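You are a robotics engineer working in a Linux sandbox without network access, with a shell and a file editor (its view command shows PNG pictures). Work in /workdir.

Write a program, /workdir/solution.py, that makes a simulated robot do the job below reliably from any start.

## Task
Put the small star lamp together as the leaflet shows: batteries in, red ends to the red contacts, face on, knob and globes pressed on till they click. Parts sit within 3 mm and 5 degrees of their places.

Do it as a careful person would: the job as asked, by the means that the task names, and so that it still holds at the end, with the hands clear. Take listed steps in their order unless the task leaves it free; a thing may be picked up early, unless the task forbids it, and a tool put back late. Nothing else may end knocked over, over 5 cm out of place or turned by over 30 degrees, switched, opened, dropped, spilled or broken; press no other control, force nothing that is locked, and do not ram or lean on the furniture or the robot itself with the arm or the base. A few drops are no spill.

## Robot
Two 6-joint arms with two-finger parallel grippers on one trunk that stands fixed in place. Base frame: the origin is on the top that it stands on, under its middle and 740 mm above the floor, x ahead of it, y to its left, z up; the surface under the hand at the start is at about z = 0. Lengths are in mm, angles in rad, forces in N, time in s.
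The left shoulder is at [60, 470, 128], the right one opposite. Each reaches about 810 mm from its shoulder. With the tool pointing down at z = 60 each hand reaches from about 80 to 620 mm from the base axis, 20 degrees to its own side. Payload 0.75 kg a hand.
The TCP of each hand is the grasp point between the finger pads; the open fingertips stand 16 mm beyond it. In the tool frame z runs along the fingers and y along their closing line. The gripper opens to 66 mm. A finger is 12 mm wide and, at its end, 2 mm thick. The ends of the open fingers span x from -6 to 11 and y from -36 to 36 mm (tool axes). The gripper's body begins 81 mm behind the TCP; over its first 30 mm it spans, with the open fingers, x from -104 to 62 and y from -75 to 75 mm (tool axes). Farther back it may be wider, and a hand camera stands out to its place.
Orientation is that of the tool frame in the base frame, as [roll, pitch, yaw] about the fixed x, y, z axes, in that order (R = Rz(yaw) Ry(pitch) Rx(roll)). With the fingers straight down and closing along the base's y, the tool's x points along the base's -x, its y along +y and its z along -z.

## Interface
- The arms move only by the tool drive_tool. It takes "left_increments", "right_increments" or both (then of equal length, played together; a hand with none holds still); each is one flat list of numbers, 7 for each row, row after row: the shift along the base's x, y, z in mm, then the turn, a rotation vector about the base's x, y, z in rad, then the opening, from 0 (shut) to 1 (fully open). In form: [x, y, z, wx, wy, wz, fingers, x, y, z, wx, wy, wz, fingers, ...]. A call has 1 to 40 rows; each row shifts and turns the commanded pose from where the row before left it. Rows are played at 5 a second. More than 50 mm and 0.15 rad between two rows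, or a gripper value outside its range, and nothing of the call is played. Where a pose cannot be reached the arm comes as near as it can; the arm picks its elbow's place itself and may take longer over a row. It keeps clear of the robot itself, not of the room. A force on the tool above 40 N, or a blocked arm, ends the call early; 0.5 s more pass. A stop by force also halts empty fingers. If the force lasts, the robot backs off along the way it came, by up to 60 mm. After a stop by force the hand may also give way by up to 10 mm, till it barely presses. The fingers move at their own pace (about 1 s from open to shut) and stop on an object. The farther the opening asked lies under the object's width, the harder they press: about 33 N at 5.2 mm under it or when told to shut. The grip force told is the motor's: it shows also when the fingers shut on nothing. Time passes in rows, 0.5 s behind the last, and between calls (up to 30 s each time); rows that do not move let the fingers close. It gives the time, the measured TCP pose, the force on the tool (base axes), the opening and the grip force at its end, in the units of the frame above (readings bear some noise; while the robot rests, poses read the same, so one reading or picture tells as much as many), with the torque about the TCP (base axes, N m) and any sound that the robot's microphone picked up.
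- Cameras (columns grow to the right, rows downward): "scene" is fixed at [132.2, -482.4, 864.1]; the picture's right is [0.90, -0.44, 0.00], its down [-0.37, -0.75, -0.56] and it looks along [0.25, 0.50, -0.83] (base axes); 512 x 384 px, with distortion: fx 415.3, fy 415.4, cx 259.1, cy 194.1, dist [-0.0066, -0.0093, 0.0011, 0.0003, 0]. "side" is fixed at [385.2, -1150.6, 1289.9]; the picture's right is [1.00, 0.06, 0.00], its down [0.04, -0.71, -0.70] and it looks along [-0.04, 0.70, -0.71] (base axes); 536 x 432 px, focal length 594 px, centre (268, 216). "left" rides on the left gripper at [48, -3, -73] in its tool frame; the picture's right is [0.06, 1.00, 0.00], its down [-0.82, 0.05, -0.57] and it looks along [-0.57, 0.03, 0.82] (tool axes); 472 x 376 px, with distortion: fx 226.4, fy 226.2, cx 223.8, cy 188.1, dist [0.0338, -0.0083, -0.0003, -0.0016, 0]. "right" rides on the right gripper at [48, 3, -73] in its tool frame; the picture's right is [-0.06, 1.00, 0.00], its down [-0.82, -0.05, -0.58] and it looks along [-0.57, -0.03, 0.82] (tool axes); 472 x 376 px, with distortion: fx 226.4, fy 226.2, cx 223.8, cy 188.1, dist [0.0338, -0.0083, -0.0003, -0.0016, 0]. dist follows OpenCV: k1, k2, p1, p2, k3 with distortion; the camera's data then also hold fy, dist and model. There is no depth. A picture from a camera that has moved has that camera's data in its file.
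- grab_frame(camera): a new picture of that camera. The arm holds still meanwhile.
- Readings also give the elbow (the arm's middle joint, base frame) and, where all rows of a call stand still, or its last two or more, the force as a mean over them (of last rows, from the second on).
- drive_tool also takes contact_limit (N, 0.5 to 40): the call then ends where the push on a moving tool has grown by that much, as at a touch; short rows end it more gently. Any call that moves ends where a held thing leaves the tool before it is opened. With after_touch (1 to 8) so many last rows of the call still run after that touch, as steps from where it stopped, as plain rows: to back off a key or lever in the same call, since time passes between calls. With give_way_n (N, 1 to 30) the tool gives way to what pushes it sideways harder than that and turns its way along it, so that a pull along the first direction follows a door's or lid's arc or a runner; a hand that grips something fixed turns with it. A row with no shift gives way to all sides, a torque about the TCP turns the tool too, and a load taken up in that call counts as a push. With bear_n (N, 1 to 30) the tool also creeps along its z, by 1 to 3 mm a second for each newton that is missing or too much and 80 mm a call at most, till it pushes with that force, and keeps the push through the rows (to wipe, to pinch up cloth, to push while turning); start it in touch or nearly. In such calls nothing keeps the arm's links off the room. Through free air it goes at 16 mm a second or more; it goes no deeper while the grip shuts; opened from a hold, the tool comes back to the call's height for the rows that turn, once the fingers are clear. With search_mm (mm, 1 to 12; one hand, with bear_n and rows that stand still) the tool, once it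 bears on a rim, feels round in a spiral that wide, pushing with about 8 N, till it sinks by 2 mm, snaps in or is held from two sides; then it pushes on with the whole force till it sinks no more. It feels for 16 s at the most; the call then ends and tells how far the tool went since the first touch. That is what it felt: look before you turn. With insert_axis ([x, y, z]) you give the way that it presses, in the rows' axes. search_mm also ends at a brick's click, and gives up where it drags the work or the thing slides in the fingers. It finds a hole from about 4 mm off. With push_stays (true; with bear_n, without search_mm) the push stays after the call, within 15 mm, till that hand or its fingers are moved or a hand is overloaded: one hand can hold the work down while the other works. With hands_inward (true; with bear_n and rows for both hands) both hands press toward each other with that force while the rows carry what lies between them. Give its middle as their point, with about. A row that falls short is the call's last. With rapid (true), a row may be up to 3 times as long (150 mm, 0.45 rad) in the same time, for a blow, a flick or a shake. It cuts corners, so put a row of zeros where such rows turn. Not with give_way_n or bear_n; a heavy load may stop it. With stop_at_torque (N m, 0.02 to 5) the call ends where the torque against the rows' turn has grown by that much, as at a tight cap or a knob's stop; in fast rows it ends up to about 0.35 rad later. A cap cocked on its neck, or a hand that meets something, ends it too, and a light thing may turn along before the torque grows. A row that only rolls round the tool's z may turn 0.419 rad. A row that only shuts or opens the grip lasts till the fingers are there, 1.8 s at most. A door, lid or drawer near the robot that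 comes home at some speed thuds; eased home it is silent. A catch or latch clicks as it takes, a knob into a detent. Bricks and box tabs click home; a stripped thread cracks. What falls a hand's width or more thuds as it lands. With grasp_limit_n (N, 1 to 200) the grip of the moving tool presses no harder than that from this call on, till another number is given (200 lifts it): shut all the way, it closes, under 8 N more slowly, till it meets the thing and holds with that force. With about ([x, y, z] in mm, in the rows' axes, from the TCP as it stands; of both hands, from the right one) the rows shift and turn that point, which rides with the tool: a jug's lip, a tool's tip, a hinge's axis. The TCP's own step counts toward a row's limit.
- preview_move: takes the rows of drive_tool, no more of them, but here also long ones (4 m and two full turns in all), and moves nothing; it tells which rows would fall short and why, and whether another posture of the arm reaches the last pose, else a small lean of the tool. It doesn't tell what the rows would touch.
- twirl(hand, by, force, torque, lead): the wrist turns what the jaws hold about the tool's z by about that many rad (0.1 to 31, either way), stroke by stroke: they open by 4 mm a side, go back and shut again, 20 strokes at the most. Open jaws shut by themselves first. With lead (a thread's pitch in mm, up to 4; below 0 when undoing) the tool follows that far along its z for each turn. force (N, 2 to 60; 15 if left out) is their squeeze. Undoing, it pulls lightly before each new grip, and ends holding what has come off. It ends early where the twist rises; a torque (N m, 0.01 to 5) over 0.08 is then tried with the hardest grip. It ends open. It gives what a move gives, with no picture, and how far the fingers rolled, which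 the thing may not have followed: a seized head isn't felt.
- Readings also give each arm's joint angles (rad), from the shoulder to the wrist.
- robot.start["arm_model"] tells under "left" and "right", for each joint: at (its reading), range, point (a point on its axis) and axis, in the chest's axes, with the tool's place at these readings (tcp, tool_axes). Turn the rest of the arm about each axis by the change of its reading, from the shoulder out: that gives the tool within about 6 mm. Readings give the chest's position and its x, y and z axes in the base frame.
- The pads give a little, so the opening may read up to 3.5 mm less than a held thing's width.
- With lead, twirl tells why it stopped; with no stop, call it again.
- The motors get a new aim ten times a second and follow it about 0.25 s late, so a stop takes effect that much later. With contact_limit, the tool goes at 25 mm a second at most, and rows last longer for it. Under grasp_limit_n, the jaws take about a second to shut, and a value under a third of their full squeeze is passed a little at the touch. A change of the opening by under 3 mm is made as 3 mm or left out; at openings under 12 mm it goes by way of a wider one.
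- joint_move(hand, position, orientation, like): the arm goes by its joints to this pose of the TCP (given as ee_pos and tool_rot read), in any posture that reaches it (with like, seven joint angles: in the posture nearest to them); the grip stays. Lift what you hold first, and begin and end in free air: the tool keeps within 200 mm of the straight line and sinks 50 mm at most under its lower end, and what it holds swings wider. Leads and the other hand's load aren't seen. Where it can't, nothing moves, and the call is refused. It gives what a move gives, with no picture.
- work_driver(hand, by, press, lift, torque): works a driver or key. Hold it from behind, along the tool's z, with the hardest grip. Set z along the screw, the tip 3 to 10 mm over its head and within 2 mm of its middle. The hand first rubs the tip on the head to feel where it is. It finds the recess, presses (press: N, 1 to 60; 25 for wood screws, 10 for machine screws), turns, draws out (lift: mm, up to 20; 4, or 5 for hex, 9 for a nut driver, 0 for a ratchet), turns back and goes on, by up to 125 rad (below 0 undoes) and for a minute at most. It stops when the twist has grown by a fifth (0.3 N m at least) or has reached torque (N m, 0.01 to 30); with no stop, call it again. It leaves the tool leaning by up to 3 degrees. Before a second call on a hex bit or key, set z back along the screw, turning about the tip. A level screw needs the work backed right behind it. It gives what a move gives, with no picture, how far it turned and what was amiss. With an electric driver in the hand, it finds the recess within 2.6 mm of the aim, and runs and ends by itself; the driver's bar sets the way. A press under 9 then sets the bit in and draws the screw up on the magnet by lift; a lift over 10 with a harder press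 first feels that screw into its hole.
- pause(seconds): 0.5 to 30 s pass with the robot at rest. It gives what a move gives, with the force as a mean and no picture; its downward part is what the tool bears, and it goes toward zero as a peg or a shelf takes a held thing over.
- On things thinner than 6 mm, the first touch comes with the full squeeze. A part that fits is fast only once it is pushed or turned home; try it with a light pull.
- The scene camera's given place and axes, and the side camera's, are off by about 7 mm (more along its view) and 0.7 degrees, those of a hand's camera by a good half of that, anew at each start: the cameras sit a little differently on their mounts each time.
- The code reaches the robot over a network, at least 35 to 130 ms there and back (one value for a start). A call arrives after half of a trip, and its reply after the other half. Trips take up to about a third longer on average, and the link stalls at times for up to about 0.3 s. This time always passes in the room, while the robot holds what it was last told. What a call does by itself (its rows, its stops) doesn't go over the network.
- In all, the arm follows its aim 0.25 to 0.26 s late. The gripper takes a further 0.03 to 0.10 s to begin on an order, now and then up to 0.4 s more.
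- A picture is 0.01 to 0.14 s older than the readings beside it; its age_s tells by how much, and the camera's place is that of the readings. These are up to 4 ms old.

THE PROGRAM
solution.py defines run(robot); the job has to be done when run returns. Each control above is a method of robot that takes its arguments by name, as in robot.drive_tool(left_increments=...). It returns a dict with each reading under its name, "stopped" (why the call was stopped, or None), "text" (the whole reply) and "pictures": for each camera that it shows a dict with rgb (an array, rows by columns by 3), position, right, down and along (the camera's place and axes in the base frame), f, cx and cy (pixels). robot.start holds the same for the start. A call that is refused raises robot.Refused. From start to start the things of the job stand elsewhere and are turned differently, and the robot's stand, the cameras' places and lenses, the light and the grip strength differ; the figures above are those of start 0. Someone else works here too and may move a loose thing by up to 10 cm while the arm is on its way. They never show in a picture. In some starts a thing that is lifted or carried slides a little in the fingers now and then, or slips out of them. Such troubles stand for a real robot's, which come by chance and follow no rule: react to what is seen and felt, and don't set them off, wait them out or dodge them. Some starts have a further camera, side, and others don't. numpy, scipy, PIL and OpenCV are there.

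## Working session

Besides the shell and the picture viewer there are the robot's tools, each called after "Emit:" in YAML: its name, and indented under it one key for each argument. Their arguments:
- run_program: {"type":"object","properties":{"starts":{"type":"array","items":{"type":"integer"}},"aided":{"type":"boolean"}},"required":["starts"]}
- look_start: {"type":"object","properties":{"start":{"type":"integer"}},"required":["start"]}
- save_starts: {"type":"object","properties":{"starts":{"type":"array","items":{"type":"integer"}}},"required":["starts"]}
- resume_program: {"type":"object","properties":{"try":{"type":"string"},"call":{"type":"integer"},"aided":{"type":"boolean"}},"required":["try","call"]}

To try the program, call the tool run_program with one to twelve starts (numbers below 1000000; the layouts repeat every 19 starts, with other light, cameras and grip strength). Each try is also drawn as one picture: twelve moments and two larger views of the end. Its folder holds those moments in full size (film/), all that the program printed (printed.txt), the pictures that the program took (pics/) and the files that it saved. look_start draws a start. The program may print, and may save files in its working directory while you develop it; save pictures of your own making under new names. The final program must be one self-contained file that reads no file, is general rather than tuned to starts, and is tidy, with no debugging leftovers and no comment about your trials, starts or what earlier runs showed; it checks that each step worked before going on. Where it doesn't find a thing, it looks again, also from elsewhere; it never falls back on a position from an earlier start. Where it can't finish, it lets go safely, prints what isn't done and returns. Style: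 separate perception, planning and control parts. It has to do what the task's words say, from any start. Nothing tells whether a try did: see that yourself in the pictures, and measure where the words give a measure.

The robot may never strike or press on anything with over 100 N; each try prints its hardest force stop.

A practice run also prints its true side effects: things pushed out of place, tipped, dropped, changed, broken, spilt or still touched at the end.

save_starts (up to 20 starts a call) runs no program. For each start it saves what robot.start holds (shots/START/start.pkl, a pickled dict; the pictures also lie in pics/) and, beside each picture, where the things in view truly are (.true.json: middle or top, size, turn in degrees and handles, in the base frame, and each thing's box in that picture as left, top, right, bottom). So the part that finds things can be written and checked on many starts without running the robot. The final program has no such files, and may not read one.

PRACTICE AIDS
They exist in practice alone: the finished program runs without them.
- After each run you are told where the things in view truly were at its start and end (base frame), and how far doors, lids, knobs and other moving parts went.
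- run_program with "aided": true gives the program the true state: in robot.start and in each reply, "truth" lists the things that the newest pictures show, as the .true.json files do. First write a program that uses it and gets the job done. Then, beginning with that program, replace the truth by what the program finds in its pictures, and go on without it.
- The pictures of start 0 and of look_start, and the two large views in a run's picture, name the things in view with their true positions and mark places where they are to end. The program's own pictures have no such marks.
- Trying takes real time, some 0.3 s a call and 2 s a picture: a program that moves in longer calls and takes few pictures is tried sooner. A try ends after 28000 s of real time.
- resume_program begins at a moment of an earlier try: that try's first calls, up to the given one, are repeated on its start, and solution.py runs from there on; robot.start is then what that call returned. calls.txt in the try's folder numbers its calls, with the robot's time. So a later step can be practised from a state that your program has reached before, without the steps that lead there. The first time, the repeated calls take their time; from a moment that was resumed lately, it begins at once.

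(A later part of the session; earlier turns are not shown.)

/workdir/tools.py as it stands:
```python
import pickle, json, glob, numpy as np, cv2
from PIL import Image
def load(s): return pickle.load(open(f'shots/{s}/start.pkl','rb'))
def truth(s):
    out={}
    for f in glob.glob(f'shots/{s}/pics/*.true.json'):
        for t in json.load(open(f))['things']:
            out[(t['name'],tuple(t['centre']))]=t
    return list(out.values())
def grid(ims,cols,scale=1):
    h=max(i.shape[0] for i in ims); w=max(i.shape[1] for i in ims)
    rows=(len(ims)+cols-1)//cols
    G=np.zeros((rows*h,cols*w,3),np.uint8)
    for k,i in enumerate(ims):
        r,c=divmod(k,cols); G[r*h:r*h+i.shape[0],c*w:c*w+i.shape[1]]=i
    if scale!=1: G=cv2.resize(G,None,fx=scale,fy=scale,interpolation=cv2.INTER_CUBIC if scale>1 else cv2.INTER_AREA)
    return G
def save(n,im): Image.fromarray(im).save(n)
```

```bash
cd /workdir; cut -c1-400 runs/003_start0/printed.txt; ls -R runs/003_start0; head -20 runs/003_start0/calls.txt
```

```text
/workdir/runs/003_start0 ['.link', 'solution.py', 'printed.txt', 'pics'] True 2
['Refused', 'start']
[{'name': 'star face plate', 'centre': [348.0, 253.0, 10.0], 'size': [251.0, 239.0, 20.0], 'yaw': -54.0, 'tilt': 0, 'foot_top_z': [0.0, 20.0]}, {'name': 'battery', 'centre': [199.0, -268.0, 7.0], 'size': [50.0, 14.0, 14.0], 'yaw': -57.0, 'tilt': 0, 'foot_top_z': [0.0, 14.0]}, {'name': 'battery', 'centre': [467.0, -183.0, 7.0], 'size': [50.0, 14.0, 14.0], 'yaw': -55.0, 'tilt': 0, 'foot_top_z': [0.0
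right cmd [ 330. -330.  250.] err [-0.9  2.1  0.5] [0.21 0.34 0.09] None [4.5, 2.9, 1.8] 2.0 []
time_s: 2.0
left_ee_pos: [286.8, 18.3, 211.2]
left_tool_rot: [3.123, -0.012, 3.135]
left_force: [-0.7, -0.1, 0.2]
left_mean force: [0.08, 0.49, 0.2]
left_moment: [0.02, 0.09, 0.0]
left_gripper_width: 66.0
left_gripper_force: 0.0
left_joint angles: [1.105, 0.597, 0.0, 0.745, 0.003, 1.824, 1.098]
left_elbow: [158.0, 275.0, 343.2]
right_ee_pos: [329.1, -327.9, 250.5]
right_tool_rot: [3.138, -0.006, -3.14]
right_force: [4.5, 2.9, 1.8]
right_mean force: [4.09, 2.32, 2.05]
right_moment: [0.0, 0.09, -0.02]
right_gripper_width: 66.0
right_gripper_force: 0.0
right_joint angles: [0.482, -0.178, 0.0, 1.695, 0.005, 1.628, 0.48]
right_elbow: [65.0, -468.0, 434.0]
right joints allow a turn about the tool's z of: [2.443, -3.491]
chest position: [-0.0, -0.1, 128.0]
chest axes: [[1.0, 0.0, 0.0], [0.0, 1.0, 0.0], [0.0, 0.0, 1.0]]
dict_keys(['stopped', 'text', 'time_s', 'left_ee_pos', 'left_tool_rot', 'left_force', 'left_mean force', 'left_moment', 'left_gripper_width', 'left_gripper_force', 'left_joint angles', 'left_elbow', 'right_ee_pos', 'right_tool_rot', 'right_force', 'right_mean force', 'right_moment', 'right_gripper_width', 'right_gripper_force', 'right_joint angles', 'right_elbow', "right joints allow a turn about 
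left cmd [540. 130. 190.] err [-2.   0.8 -0.1] [-0.33  0.89 -0.39] None [-4.1, 4.1, -1.3] 5.0 []
left cmd [540.  20. 190.] err [-0.7 39.5 -4.3] [-0.33  0.72 -0.39] None [-4.2, 4.0, 0.3] 6.3 []
left cmd [540. -80. 190.] err [ -0.7 139.4  -4.1] [-0.33  0.72 -0.39] None [-3.9, 3.9, 0.0] 7.1 []
left cmd [500. 130. 110.] err [ -2.4 138.2  -4.8] [-0.28  1.01 -0.54] None [5.5, -3.3, 0.3] 10.0 []
left cmd [500.  20. 110.] err [ -4.8 139.5  -1.4] [-0.18  0.67 -0.71] None [-4.0, 5.2, -0.5] 11.8 []
left cmd [500. -80. 110.] err [ -2.4 140.1  -3.3] [ 0.18  0.49 -0.68] None [-5.4, 8.1, -1.7] 13.7 []
taken dict_keys(['stopped', 'text', 'taken', 'truth', 'pictures'])
left cmd [315. -30. 130.] err [ -0.9 137.3  -4.1] [0.09 0.11 0.09] None [4.6, -6.2, -0.1] 16.1 []
left cmd [290. -30.  85.] err [ -0.3 139.8  -3. ] [0.09 0.23 0.03] None [4.0, -6.4, -0.8] 17.6 []
left cmd [250. -30.  85.] err [  0.9 139.9  -1.8] [ 0.09  0.11 -0.09] None [3.3, -4.3, -0.8] 19.0 []
left cmd [315. -30.  85.] err [ -6.5 140.5   2.3] [0.69 2.33 0.03] None [-4.8, 5.1, -0.4] 22.9 []
left cmd [290. -30.  80.] err [1.000e-01 1.404e+02 5.000e+00] [-0.87 -0.19 -0.71] None [0.7, 1.0, 2.1] 26.7 []
left cmd [348. 253. 130.] err [ -7.  137.    2.8] [-1.24  0.4   0.21] None [-3.9, 0.5, -2.1] 29.7 []
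left cmd [348. 253.  60.] err [ -1.  136.9   8.4] [-1.41 -0.29  0.09] None [0.7, -0.8, 2.3] 31.4 []
left cmd [300. 253.  50.] err [ -1.5 138.5   7.2] [-0.99  0.06 -0.63] None [4.5, -0.6, 0.4] 33.6 []
left cmd [300. 300. 200.] err [ -5.3 137.9   5.1] [-1.29  0.51  0.1 ] None [-3.7, 0.1, -2.6] 36.0 []
right cmd [ 340. -265.  150.] err [ 1.4 -1.8  2.6] [ 0.49 -0.52  0.09] None [0.3, -0.8, 1.5] 37.8 []
right cmd [ 340. -265.   50.] err [ 2.2 -1.1  4.5] [ 0.49 -0.52  0.03] None [1.3, -0.1, 0.4] 39.6 []
right cmd [ 320. -265.   50.] err [-0.5 -3.   1.4] [-0.18 -0.02 -0.14] None [3.3, 3.2, -0.4] 41.6 []
right cmd [ 426. -255.   50.] err [-8.6 -2.8 -2.1] [0.09 0.29 0.32] None [-5.5, -2.8, -0.3] 43.6 []
right cmd [ 515. -256.   40.] err [-6.7 -2.8 -2.7] [0.2  0.4  0.32] None [-7.3, -3.4, -1.3] 45.3 []
right cmd [ 467. -183.   40.] err [-3.2 -3.  -5. ] [-0.03  0.52  0.49] None [0.2, -0.8, 0.5] 46.9 []
right cmd [ 364. -188.   50.] err [ 0.7 -4.9 -5.4] [-0.26  0.57  0.21] None [6.2, 2.9, -2.3] 48.8 []
right cmd [ 282. -191.   50.] err [ 2.5 -2.5 -2.5] [-0.26  0.23 -0.21] None [3.5, 4.0, -0.8] 50.4 []
right cmd [ 282. -191.  150.] err [-0.1 -4.8 -7.3] [-0.78  0.69 -0.09] None [-0.3, -1.0, -2.6] 52.3 []
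[{'name': 'star face plate', 'centre': [348.0, 253.0, 10.0], 'size': [251.0, 239.0, 20.0], 'yaw': -54.0, 'tilt': 0, 'foot_top_z': [0.0, 20.0]}, {'name': 'battery', 'centre': [199.0, -268.0, 7.0], 'size': [50.0, 14.0, 14.0], 'yaw': -57.0, 'tilt': 0, 'foot_top_z': [0.0, 14.0]}, {'name': 'battery', 'centre': [467.0, -183.0, 7.0], 'size': [50.0, 14.0, 14.0], 'yaw': -55.0, 'tilt': 0, 'foot_top_z': [0.0
runs/003_start0:
calls.txt
film
film.png
pics
printed.txt
solution.py

runs/003_start0/film:
00_0s.png
01_5s.png
02_10s.png
03_16s.png
04_23s.png
05_30s.png
06_30s.png
07_36s.png
08_42s.png
09_47s.png
10_52s.png
11_52s.png

runs/003_start0/pics:
000_left.json
000_left.png
000_right.json
000_right.png
000_scene.json
000_scene.png
000_side.json
000_side.png
003_left.json
003_left.png
006_left.json
006_left.png
008_left.json
008_left.png
010_left.json
010_left.png
013_left.json
013_left.png
015_left.json
015_left.png
018_left.json
018_left.png
020_left.json
020_left.png
022_left.json
022_left.png
025_left.json
025_left.png
027_left.json
027_left.png
030_left.json
030_left.png
032_left.json
032_left.png
034_left.json
034_left.png
039_right.json
039_right.png
042_right.json
042_right.png
044_right.json
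044_right.png
046_right.json
046_right.png
049_right.json
049_right.png
051_right.json
051_right.png
053_right.json
053_right.png
1 2.0 s drive_tool
2 5.0 s drive_tool
3 5.0 s grab_frame
4 6.3 s drive_tool
5 6.4 s grab_frame
6 7.1 s drive_tool
7 7.2 s grab_frame
8 10.0 s drive_tool
9 10.0 s grab_frame
10 11.8 s drive_tool
11 11.9 s grab_frame
12 13.7 s drive_tool
13 13.7 s grab_frame
14 16.1 s drive_tool
15 16.2 s grab_frame
16 17.6 s drive_tool
17 17.6 s grab_frame
18 19.0 s drive_tool
19 19.1 s grab_frame
20 22.9 s drive_tool
```

View /workdir/runs/003_start0/film.png

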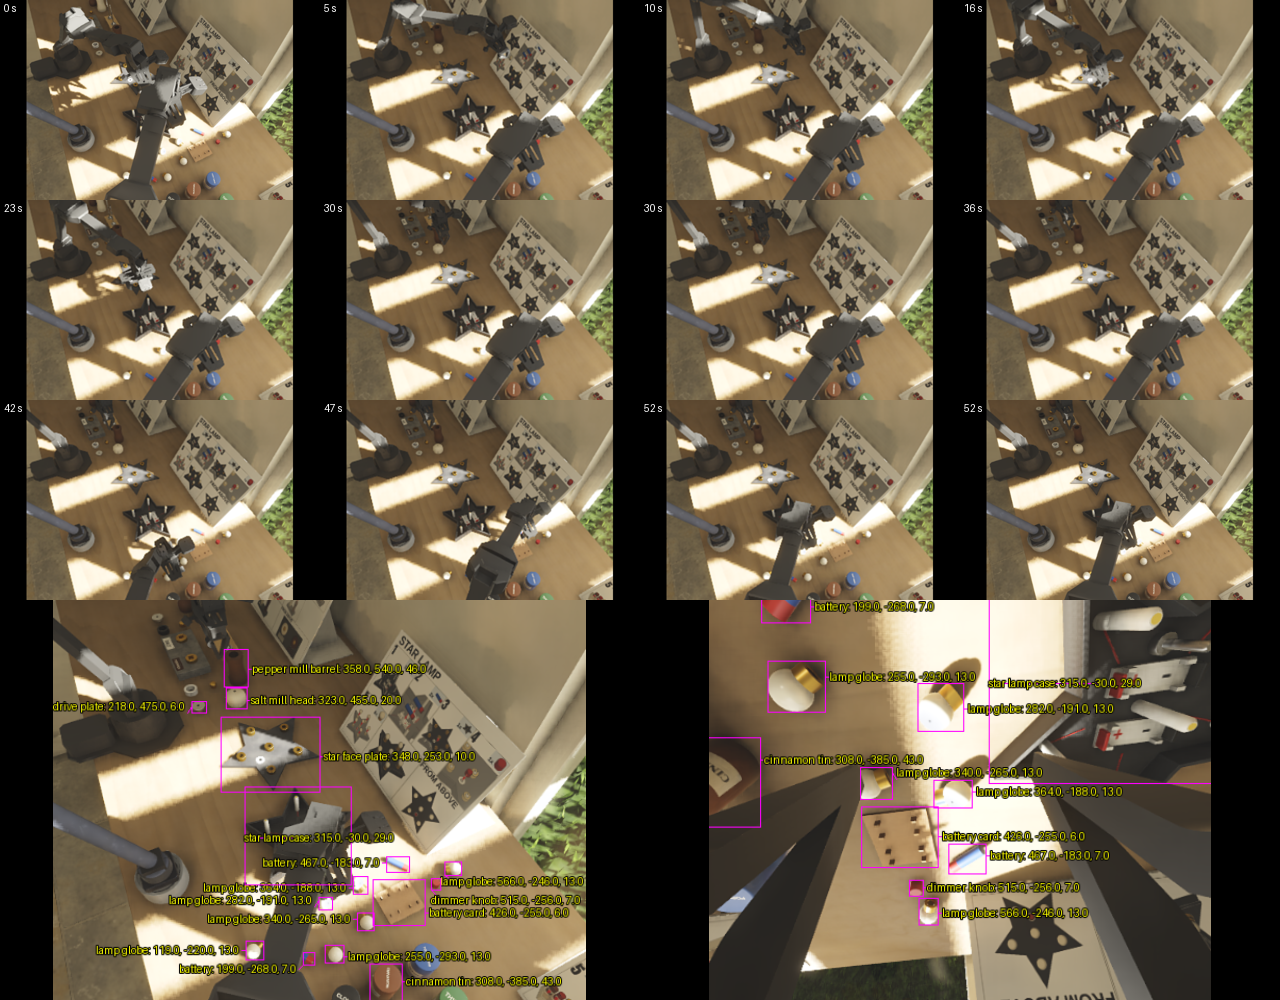

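```bash
cd /workdir; cat >> tools.py <<'EOF'
def im(f): return np.array(Image.open(f).convert('RGB'))
def sheet(run,ids,cols=3,scale=1,out='v/a.png',rot=False,crop=None):
    ims=[]
    for i in ids:
        f=[x for x in glob.glob(f'runs/{run}*/pics/{i:03d}_*.png')][0]
        a=im(f)
        if crop: a=a[crop[1]:crop[3],crop[0]:crop[2]]
        if rot: a=a[::-1,::-1]
        a=cv2.resize(np.ascontiguousarray(a),None,fx=scale,fy=scale,interpolation=cv2.INTER_CUBIC)
        cv2.putText(a,str(i),(3,14),0,0.5,(0,255,0),1)
        ims.append(a)
    save(out,grid(ims,cols))
EOF
python3 -c "
from tools import *
sheet('003',[3,6,13,15],2,2,'v/a.png',True)
sheet('003',[39,42,44,46,49,51],3,1.4,'v/b.png')
sheet('003',[18,20,22,25,27,30],3,1.4,'v/c.png')
"
```

```text
(no output)
```

View /workdir/v/a.png

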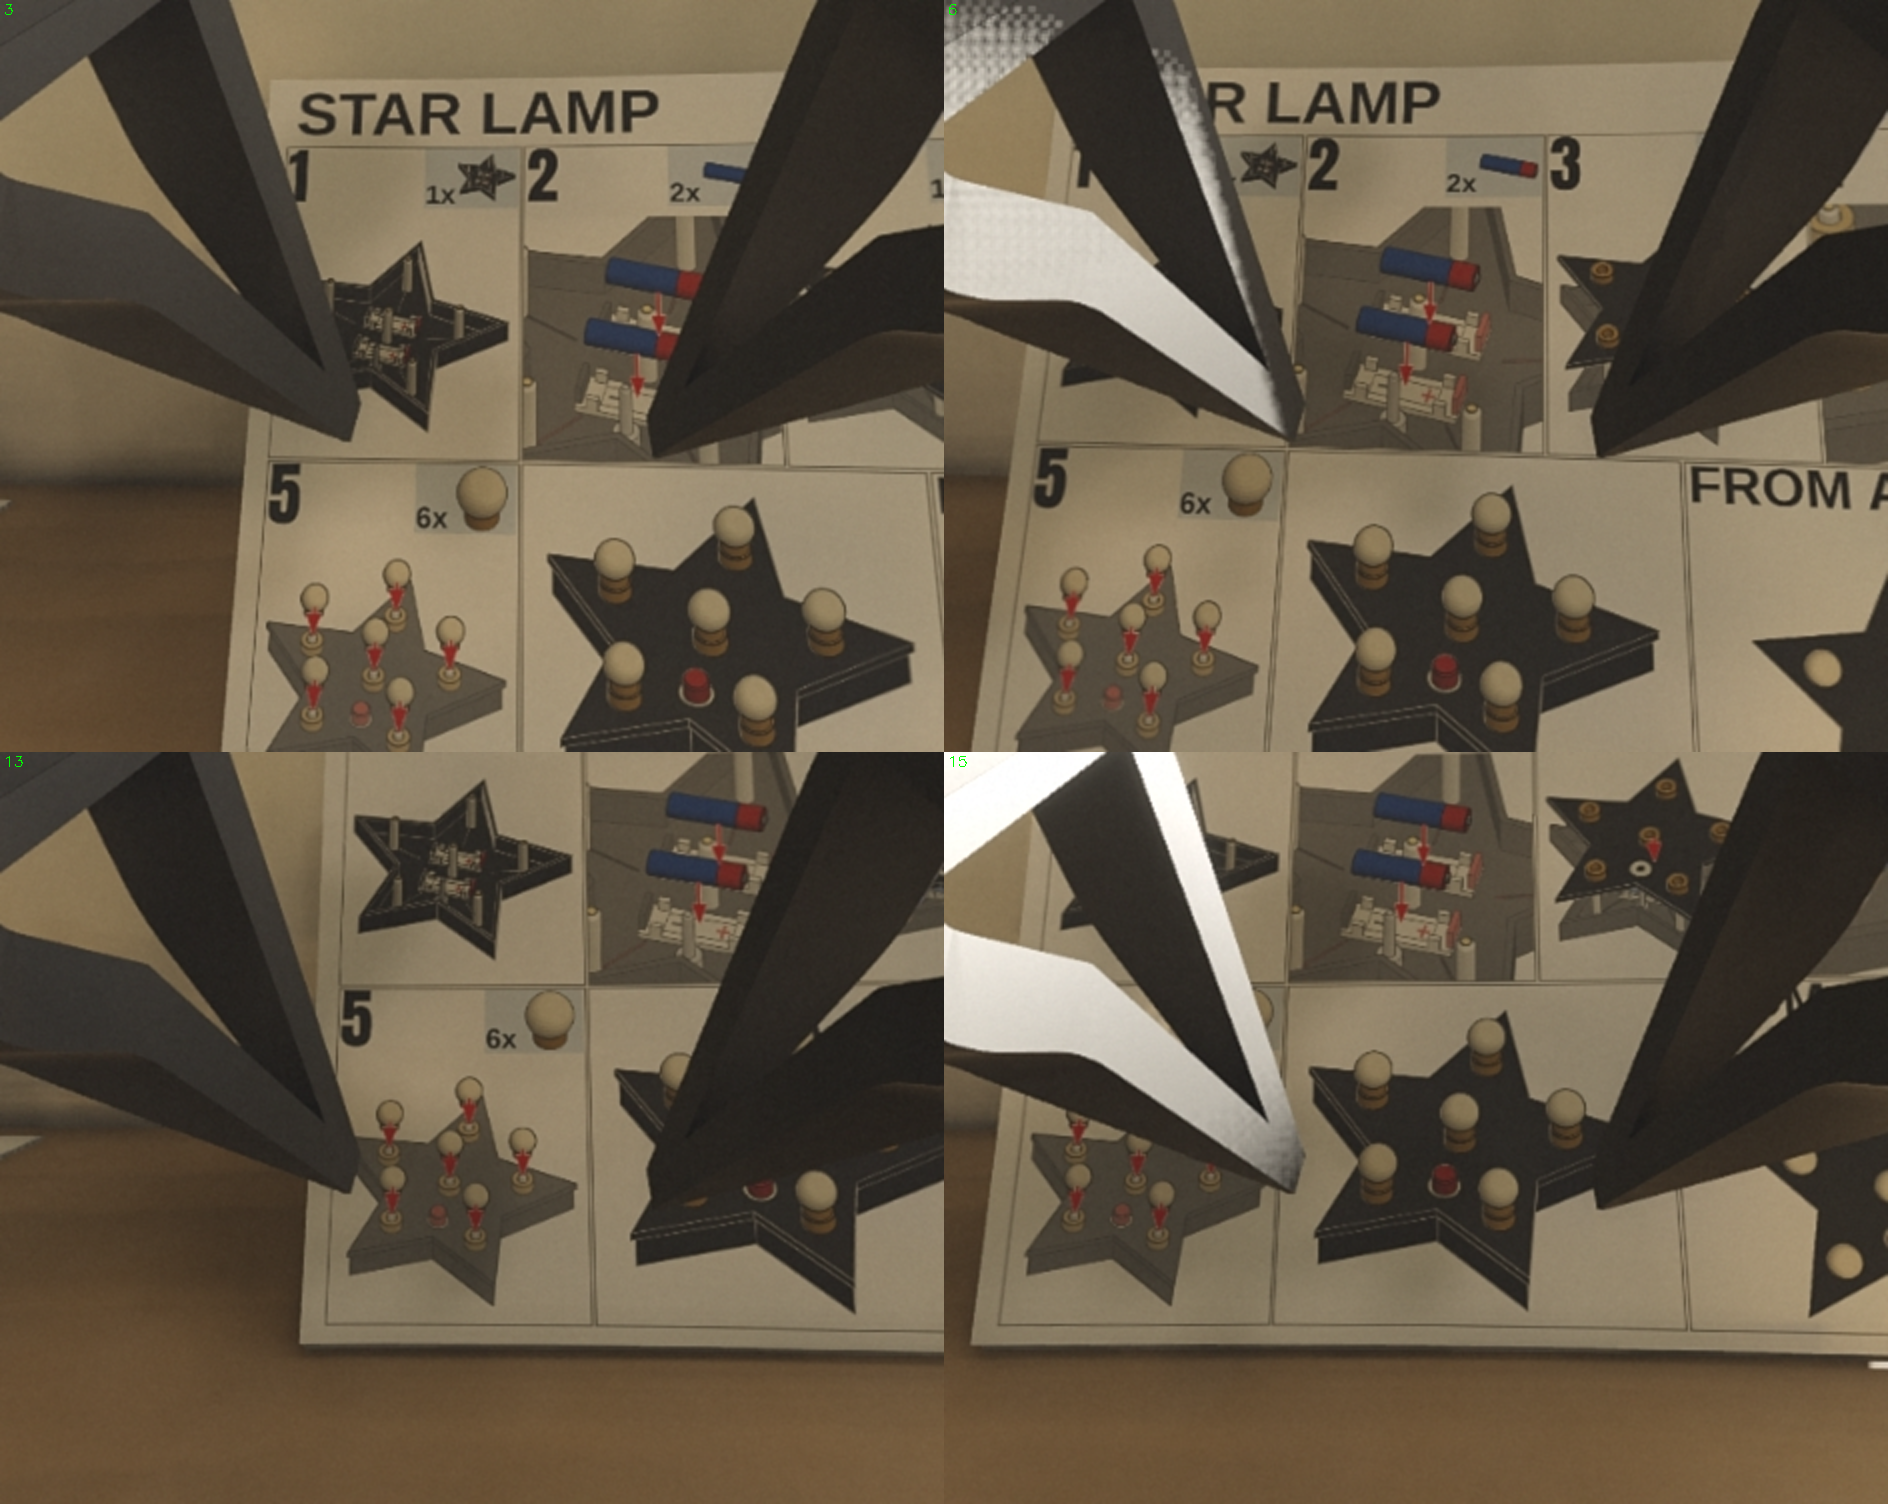

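View /workdir/v/b.png

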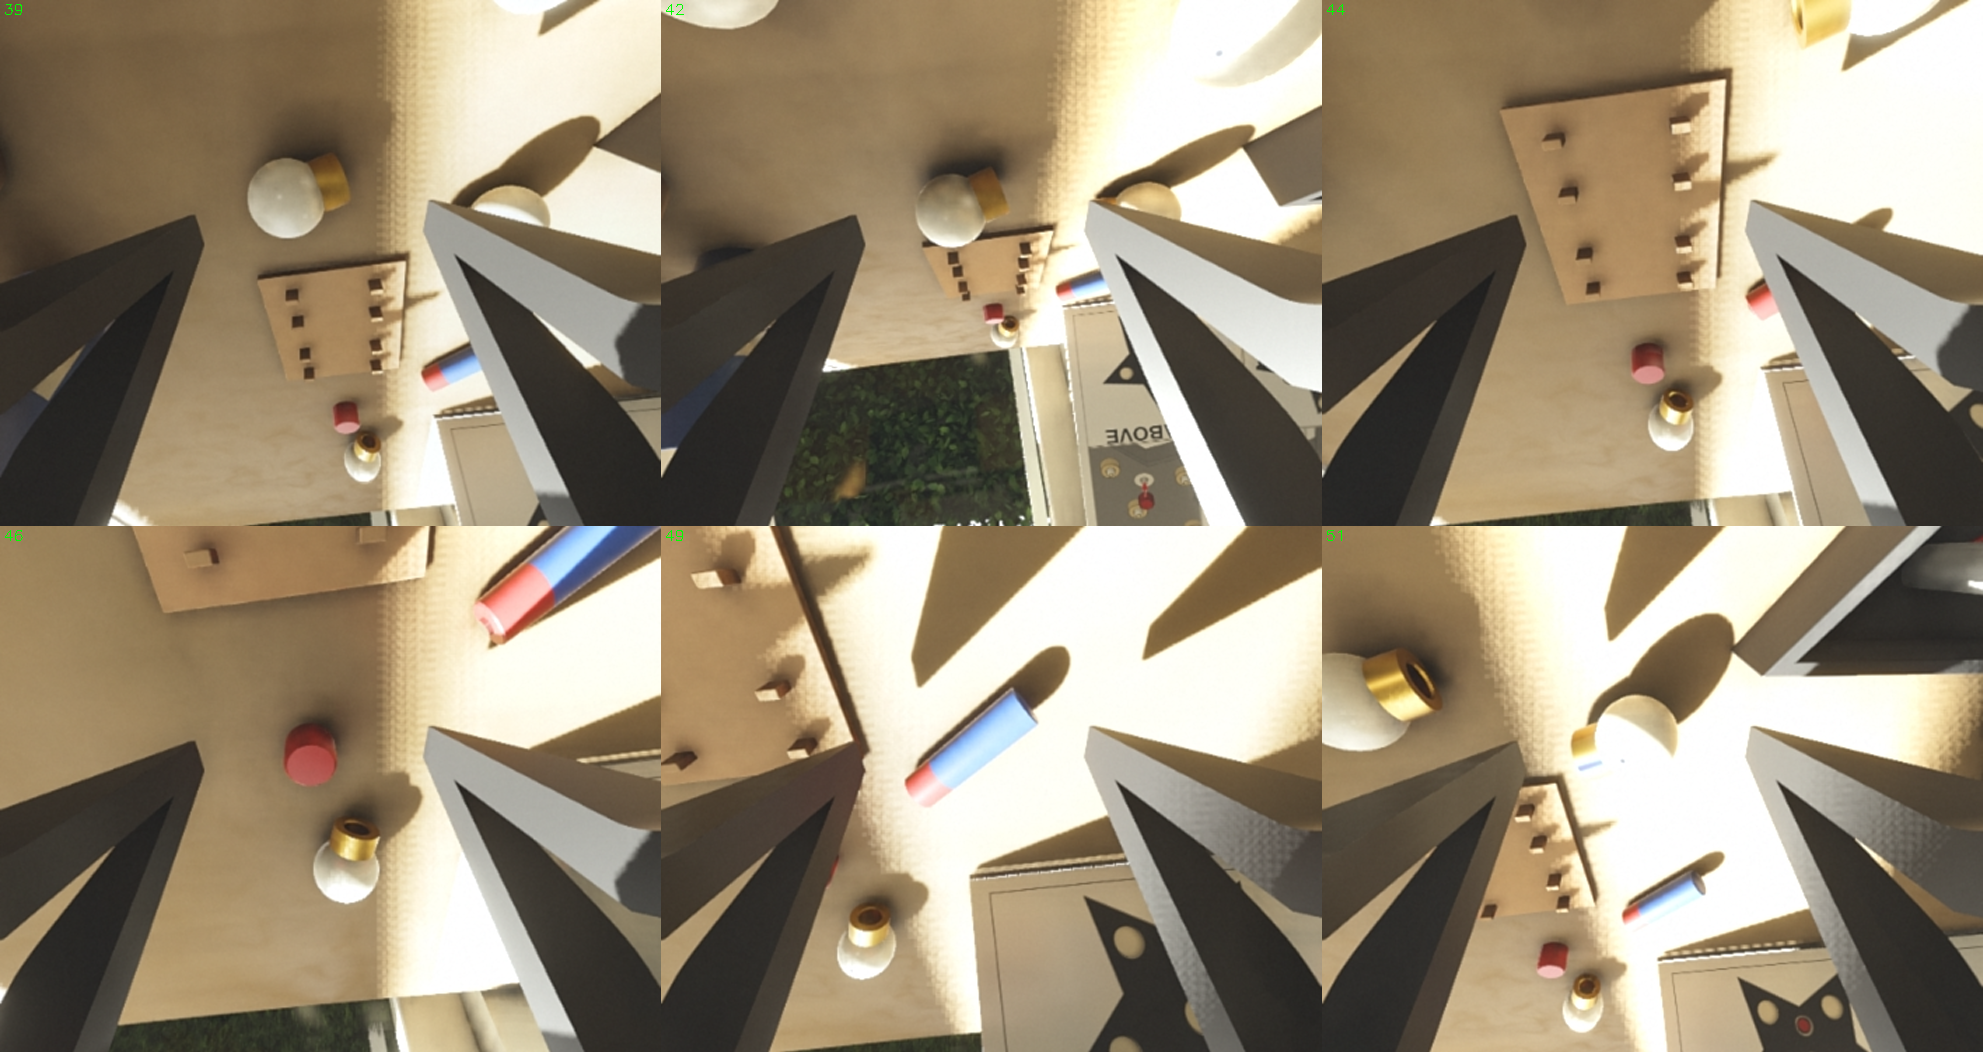

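```bash
cd /workdir; cat > dev.py <<'EOF'
import numpy as np, os, sys, pickle, time
from scipy.spatial.transform import Rotation as Rot
np.set_printoptions(precision=2,suppress=True,linewidth=200)
DOWN=np.array([[-1,0,0],[0,1,0],[0,0,-1.]])
def Rz(a): return Rot.from_rotvec([0,0,np.radians(a)]).as_matrix()
def Ry(a): return Rot.from_rotvec([0,np.radians(a),0]).as_matrix()
def Rx(a): return Rot.from_rotvec([np.radians(a),0,0]).as_matrix()
class Rec:
    """records every call"""
    def __init__(s,robot):
        s._r=robot; s.start=robot.start; s.Refused=robot.Refused; s.log=[('start',{},robot.start)]
    def __getattr__(s,n):
        f=getattr(s._r,n)
        def g(**kw):
            r=f(**kw); s.log.append((n,kw,r)); return r
        return g
    def dump(s): pickle.dump(s.log,open('log.pkl','wb'))
class Arm:
    def __init__(s,robot,side):
        s.r=robot; s.side=side; s.last=robot.start
        s.p,s.R=s.meas(); s.g=1.0
    def meas(s):
        return np.array(s.last[s.side+'_ee_pos']),Rot.from_euler('xyz',s.last[s.side+'_tool_rot']).as_matrix()
    def rows(s,rows,**kw):
        s.last=s.r.drive_tool(**{s.side+'_increments':[float(x) for r in rows for x in r]},**kw)
        for r in rows:
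            s.p=s.p+np.array(r[:3]); s.R=Rot.from_rotvec(r[3:6]).as_matrix()@s.R
        known=('time_s','left_','right_','chest','left joints','right joints')
        extra=[l for l in s.last['text'].split('\n') if not l.startswith(known)]
        mp,mR=s.meas()
        print(len(s.r.log)-1,s.side,'cmd',s.p,'err',mp-s.p,np.degrees(Rot.from_matrix(mR@s.R.T).as_rotvec()),s.last['stopped'],s.last.get(s.side+'_mean force',s.last[s.side+'_force']),s.last[s.side+'_gripper_width'],s.last['time_s'],extra)
        if np.linalg.norm(mp-s.p)>25: s.p,s.R=mp,mR
    def go(s,p,R,g=None,step=30,hold=2,**kw):
        if g is not None: s.g=g
        d=np.array(p,float)-s.p; w=Rot.from_matrix(R@s.R.T).as_rotvec()
        n=int(max(1,np.ceil(np.linalg.norm(d)/step),np.ceil(np.linalg.norm(w)/0.12)))
        s.rows([list(d/n)+list(w/n)+[s.g]]*n+[[0]*6+[s.g]]*hold,**kw)
    def pic(s):
        return s.r.grab_frame(camera=s.side)
EOF
cat > solution.py <<'EOF'
import sys; sys.path.insert(0,'/workdir')
from dev import *
def run(robot):
    robot=Rec(robot)
    try: main(robot)
    finally: robot.dump()
def main(robot):
    L=Arm(robot,'left'); R=Arm(robot,'right')
    L.go([300,300,200],DOWN)
    C=np.array([315,-30,0.])
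    R.go(C+[0,0,200],DOWN); R.pic()
    for yaw in [0,45,90,135,180,225,135,45,-45,-90]:
        Y=Rz(yaw)
        R.go(C+Y@[0,0,150],Y@DOWN); R.pic()
        R.go(C+Y@[-15,0,85],Y@DOWN); R.pic()
        R.go(C+Y@[15,0,100],Y@Ry(20)@DOWN); R.pic()
        R.go(C+Y@[-30,0,85],Y@Ry(-20)@DOWN); R.pic()
    R.go([300,-250,200],DOWN)
    C=np.array([348,253,0.])
    for yaw in [0,-60,-120,-180,-60,60]:
        Y=Rz(yaw)
        L.go(C+Y@[0,0,150],Y@DOWN); L.pic()
        L.go(C+Y@[-15,0,55],Y@DOWN); L.pic()
        L.go(C+Y@[-40,0,50],Y@Ry(-20)@DOWN); L.pic()
    L.go([300,300,200],DOWN)
    # friction tests
    for d in [1,1,1,1,1,1,1,1,-1,-1,-1,-1,-1,-1,-1,-1,-1,-1]:
        R.go(R.p+[0,0,2*d],DOWN)
    for d in [1,1,1,1,1,1,1,1,-1,-1,-1,-1,-1,-1,-1,-1,-1,-1]:
        R.go(R.p+[2*d,0,0],DOWN)
EOF
```

```text
(no output)
```

Emit:
run_program:
  starts: [0]

```text
start 0: the program ran to its end; ended at 179 s after 157 calls; force stops 0; side effects: none; picture: runs/004_start0/film.png
truly, at the start (base frame, mm): star face plate middle [348.0, 253.0, 10.0], turned -54.0 degrees; battery middle [199.0, -268.0, 7.0], turned -57.0 degrees; battery middle [467.0, -183.0, 7.0], turned -55.0 degrees; lamp globe middle [282.0, -191.0, 13.0], turned 32.0 degrees; lamp globe middle [340.0, -265.0, 13.0], turned 9.0 degrees; lamp globe middle [119.0, -220.0, 13.0], turned -68.0 degrees; lamp globe middle [566.0, -246.0, 13.0], turned 72.0 degrees; lamp globe middle [255.0, -293.0, 13.0], turned 26.0 degrees; lamp globe middle [364.0, -188.0, 13.0], turned -162.0 degrees; dimmer knob middle [515.0, -256.0, 7.0], turned -99.0 degrees; star lamp case middle [315.0, -30.0, 29.0], turned -90.0 degrees; cinnamon tin middle [308.0, -385.0, 43.0], turned -124.0 degrees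; cloves tin middle [228.0, -385.0, 43.0], turned -56.0 degrees; battery card middle [426.0, -255.0, 6.0], turned -90.0 degrees; poppy seeds tin middle [388.0, -385.0, 43.0], turned -107.0 degrees; leaflet middle [631.0, 20.0, 133.0], turned -90.0 degrees
truly, at the end (base frame, mm): star face plate middle [348.0, 253.0, 10.0], turned -54.0 degrees; battery middle [199.0, -268.0, 7.0], turned -57.0 degrees; battery middle [467.0, -183.0, 7.0], turned -55.0 degrees; lamp globe middle [282.0, -191.0, 13.0], turned 32.0 degrees; lamp globe middle [340.0, -265.0, 13.0], turned 9.0 degrees; lamp globe middle [119.0, -220.0, 13.0], turned -68.0 degrees; lamp globe middle [566.0, -246.0, 13.0], turned 72.0 degrees; lamp globe middle [255.0, -293.0, 13.0], turned 26.0 degrees; lamp globe middle [364.0, -188.0, 13.0], turned -162.0 degrees; dimmer knob middle [515.0, -256.0, 7.0], turned -99.0 degrees; cinnamon tin middle [308.0, -385.0, 43.0], turned -124.0 degrees; cloves tin middle [228.0, -385.0, 43.0], turned -56.0 degrees; poppy seeds tin middle [388.0, -385.0, 43.0], turned -107.0 degrees; battery card middle [426.0, -255.0, 6.0], turned -90.0 degrees; salt mill head middle [323.0, 455.0, 20.0], turned 90.0 degrees; mace tin middle [308.0, -465.0, 43.0], turned -90.0 degrees
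.9 -2.2] [ 0.55  2.12 -0.16] None [1.39, 1.17, 2.12] 66.0 154.5 []
137 right cmd [ 300. -250.  200.] err [ -8.2 -10.3  -2.2] [ 0.38  2.18 -0.1 ] None [2.84, 1.53, 1.92] 66.0 155.6 []
138 right cmd [ 300. -250.  198.] err [ -8.9 -10.7  -2.5] [ 0.32  2.29 -0.1 ] None [2.41, 1.63, 1.76] 66.0 156.8 []
139 right cmd [ 300. -250.  196.] err [ -8.5 -10.6  -1.5] [ 0.38  2.23 -0.1 ] None [1.71, 1.51, 2.25] 66.0 158.0 []
140 right cmd [ 302. -250.  196.] err [-10.4 -10.5  -1.6] [ 0.38  2.23 -0.04] None [-0.37, 0.31, 1.36] 66.0 159.2 []
141 right cmd [ 304. -250.  196.] err [-11.5 -10.7  -3.1] [0.32 2.29 0.02] None [-2.27, -0.96, -0.06] 66.0 160.3 []
142 right cmd [ 306. -250.  196.] err [-11.6 -10.6  -4.6] [ 0.21  2.52 -0.04] None [-3.91, -2.3, -2.44] 66.0 161.5 []
143 right cmd [ 308. -250.  196.] err [-11.9 -10.7  -4.9] [0.09 2.64 0.02] None [-4.52, -2.59, -2.08] 66.0 162.7 []
144 right cmd [ 310. -250.  196.] err [-12.7 -11.7  -5. ] [0.09 2.64 0.02] None [-4.12, -2.01, -2.05] 66.0 163.8 []
145 right cmd [ 312. -250.  196.] err [-13.  -11.9  -5.9] [0.09 2.69 0.02] None [-4.16, -2.12, -1.92] 66.0 165.0 []
146 right cmd [ 314. -250.  196.] err [-12.4 -11.1  -4.9] [ 0.21  2.64 -0.03] None [-3.89, -2.6, -2.08] 66.0 166.2 []
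147 right cmd [ 316. -250.  196.] err [-12.1 -11.5  -5.4] [ 0.09  2.64 -0.03] None [-3.94, -2.15, -2.33] 66.0 167.4 []
148 right cmd [ 314. -250.  196.] err [ -9.8 -11.4  -5.3] [ 0.09  2.64 -0.03] None [-1.01, -0.94, -1.07] 66.0 168.5 []
149 right cmd [ 312. -250.  196.] err [ -8.  -11.2  -5.3] [ 0.09  2.64 -0.09] None [2.5, 1.04, 0.32] 66.0 169.7 []
150 right cmd [ 310. -250.  196.] err [ -6.8 -10.4  -5.4] [ 0.09  2.64 -0.09] None [3.86, 2.39, 0.74] 66.0 170.9 []
151 right cmd [ 308. -250.  196.] err [-6.8 -9.7 -5.2] [ 0.09  2.64 -0.09] None [4.66, 2.73, 1.23] 66.0 172.1 []
152 right cmd [ 306. -250.  196.] err [-7.3 -9.5 -5. ] [ 0.09  2.64 -0.09] None [4.47, 2.93, 1.27] 66.0 173.2 []
153 right cmd [ 304. -250.  196.] err [-7.4 -9.8 -5.4] [ 0.09  2.64 -0.09] None [4.44, 3.1, 1.39] 66.0 174.4 []
154 right cmd [ 302. -250.  196.] err [-7.1 -9.8 -5.7] [ 0.09  2.64 -0.09] None [4.51, 2.54, 1.66] 66.0 175.6 []
155 right cmd [ 300. -250.  196.] err [ -6.8 -10.5  -5.1] [ 0.09  2.52 -0.09] None [4.62, 2.79, 1.35] 66.0 176.8 []
156 right cmd [ 298. -250.  196.] err [ -6.6 -11.2  -5.5] [ 0.09  2.58 -0.09] None [4.25, 2.56, 1.57] 66.0 177.9 []
157 right cmd [ 296. -250.  196.] err [ -7.  -11.1  -6.2] [ 0.09  2.58 -0.09] None [4.25, 2.84, 1.35] 66.0 179.1 []
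```

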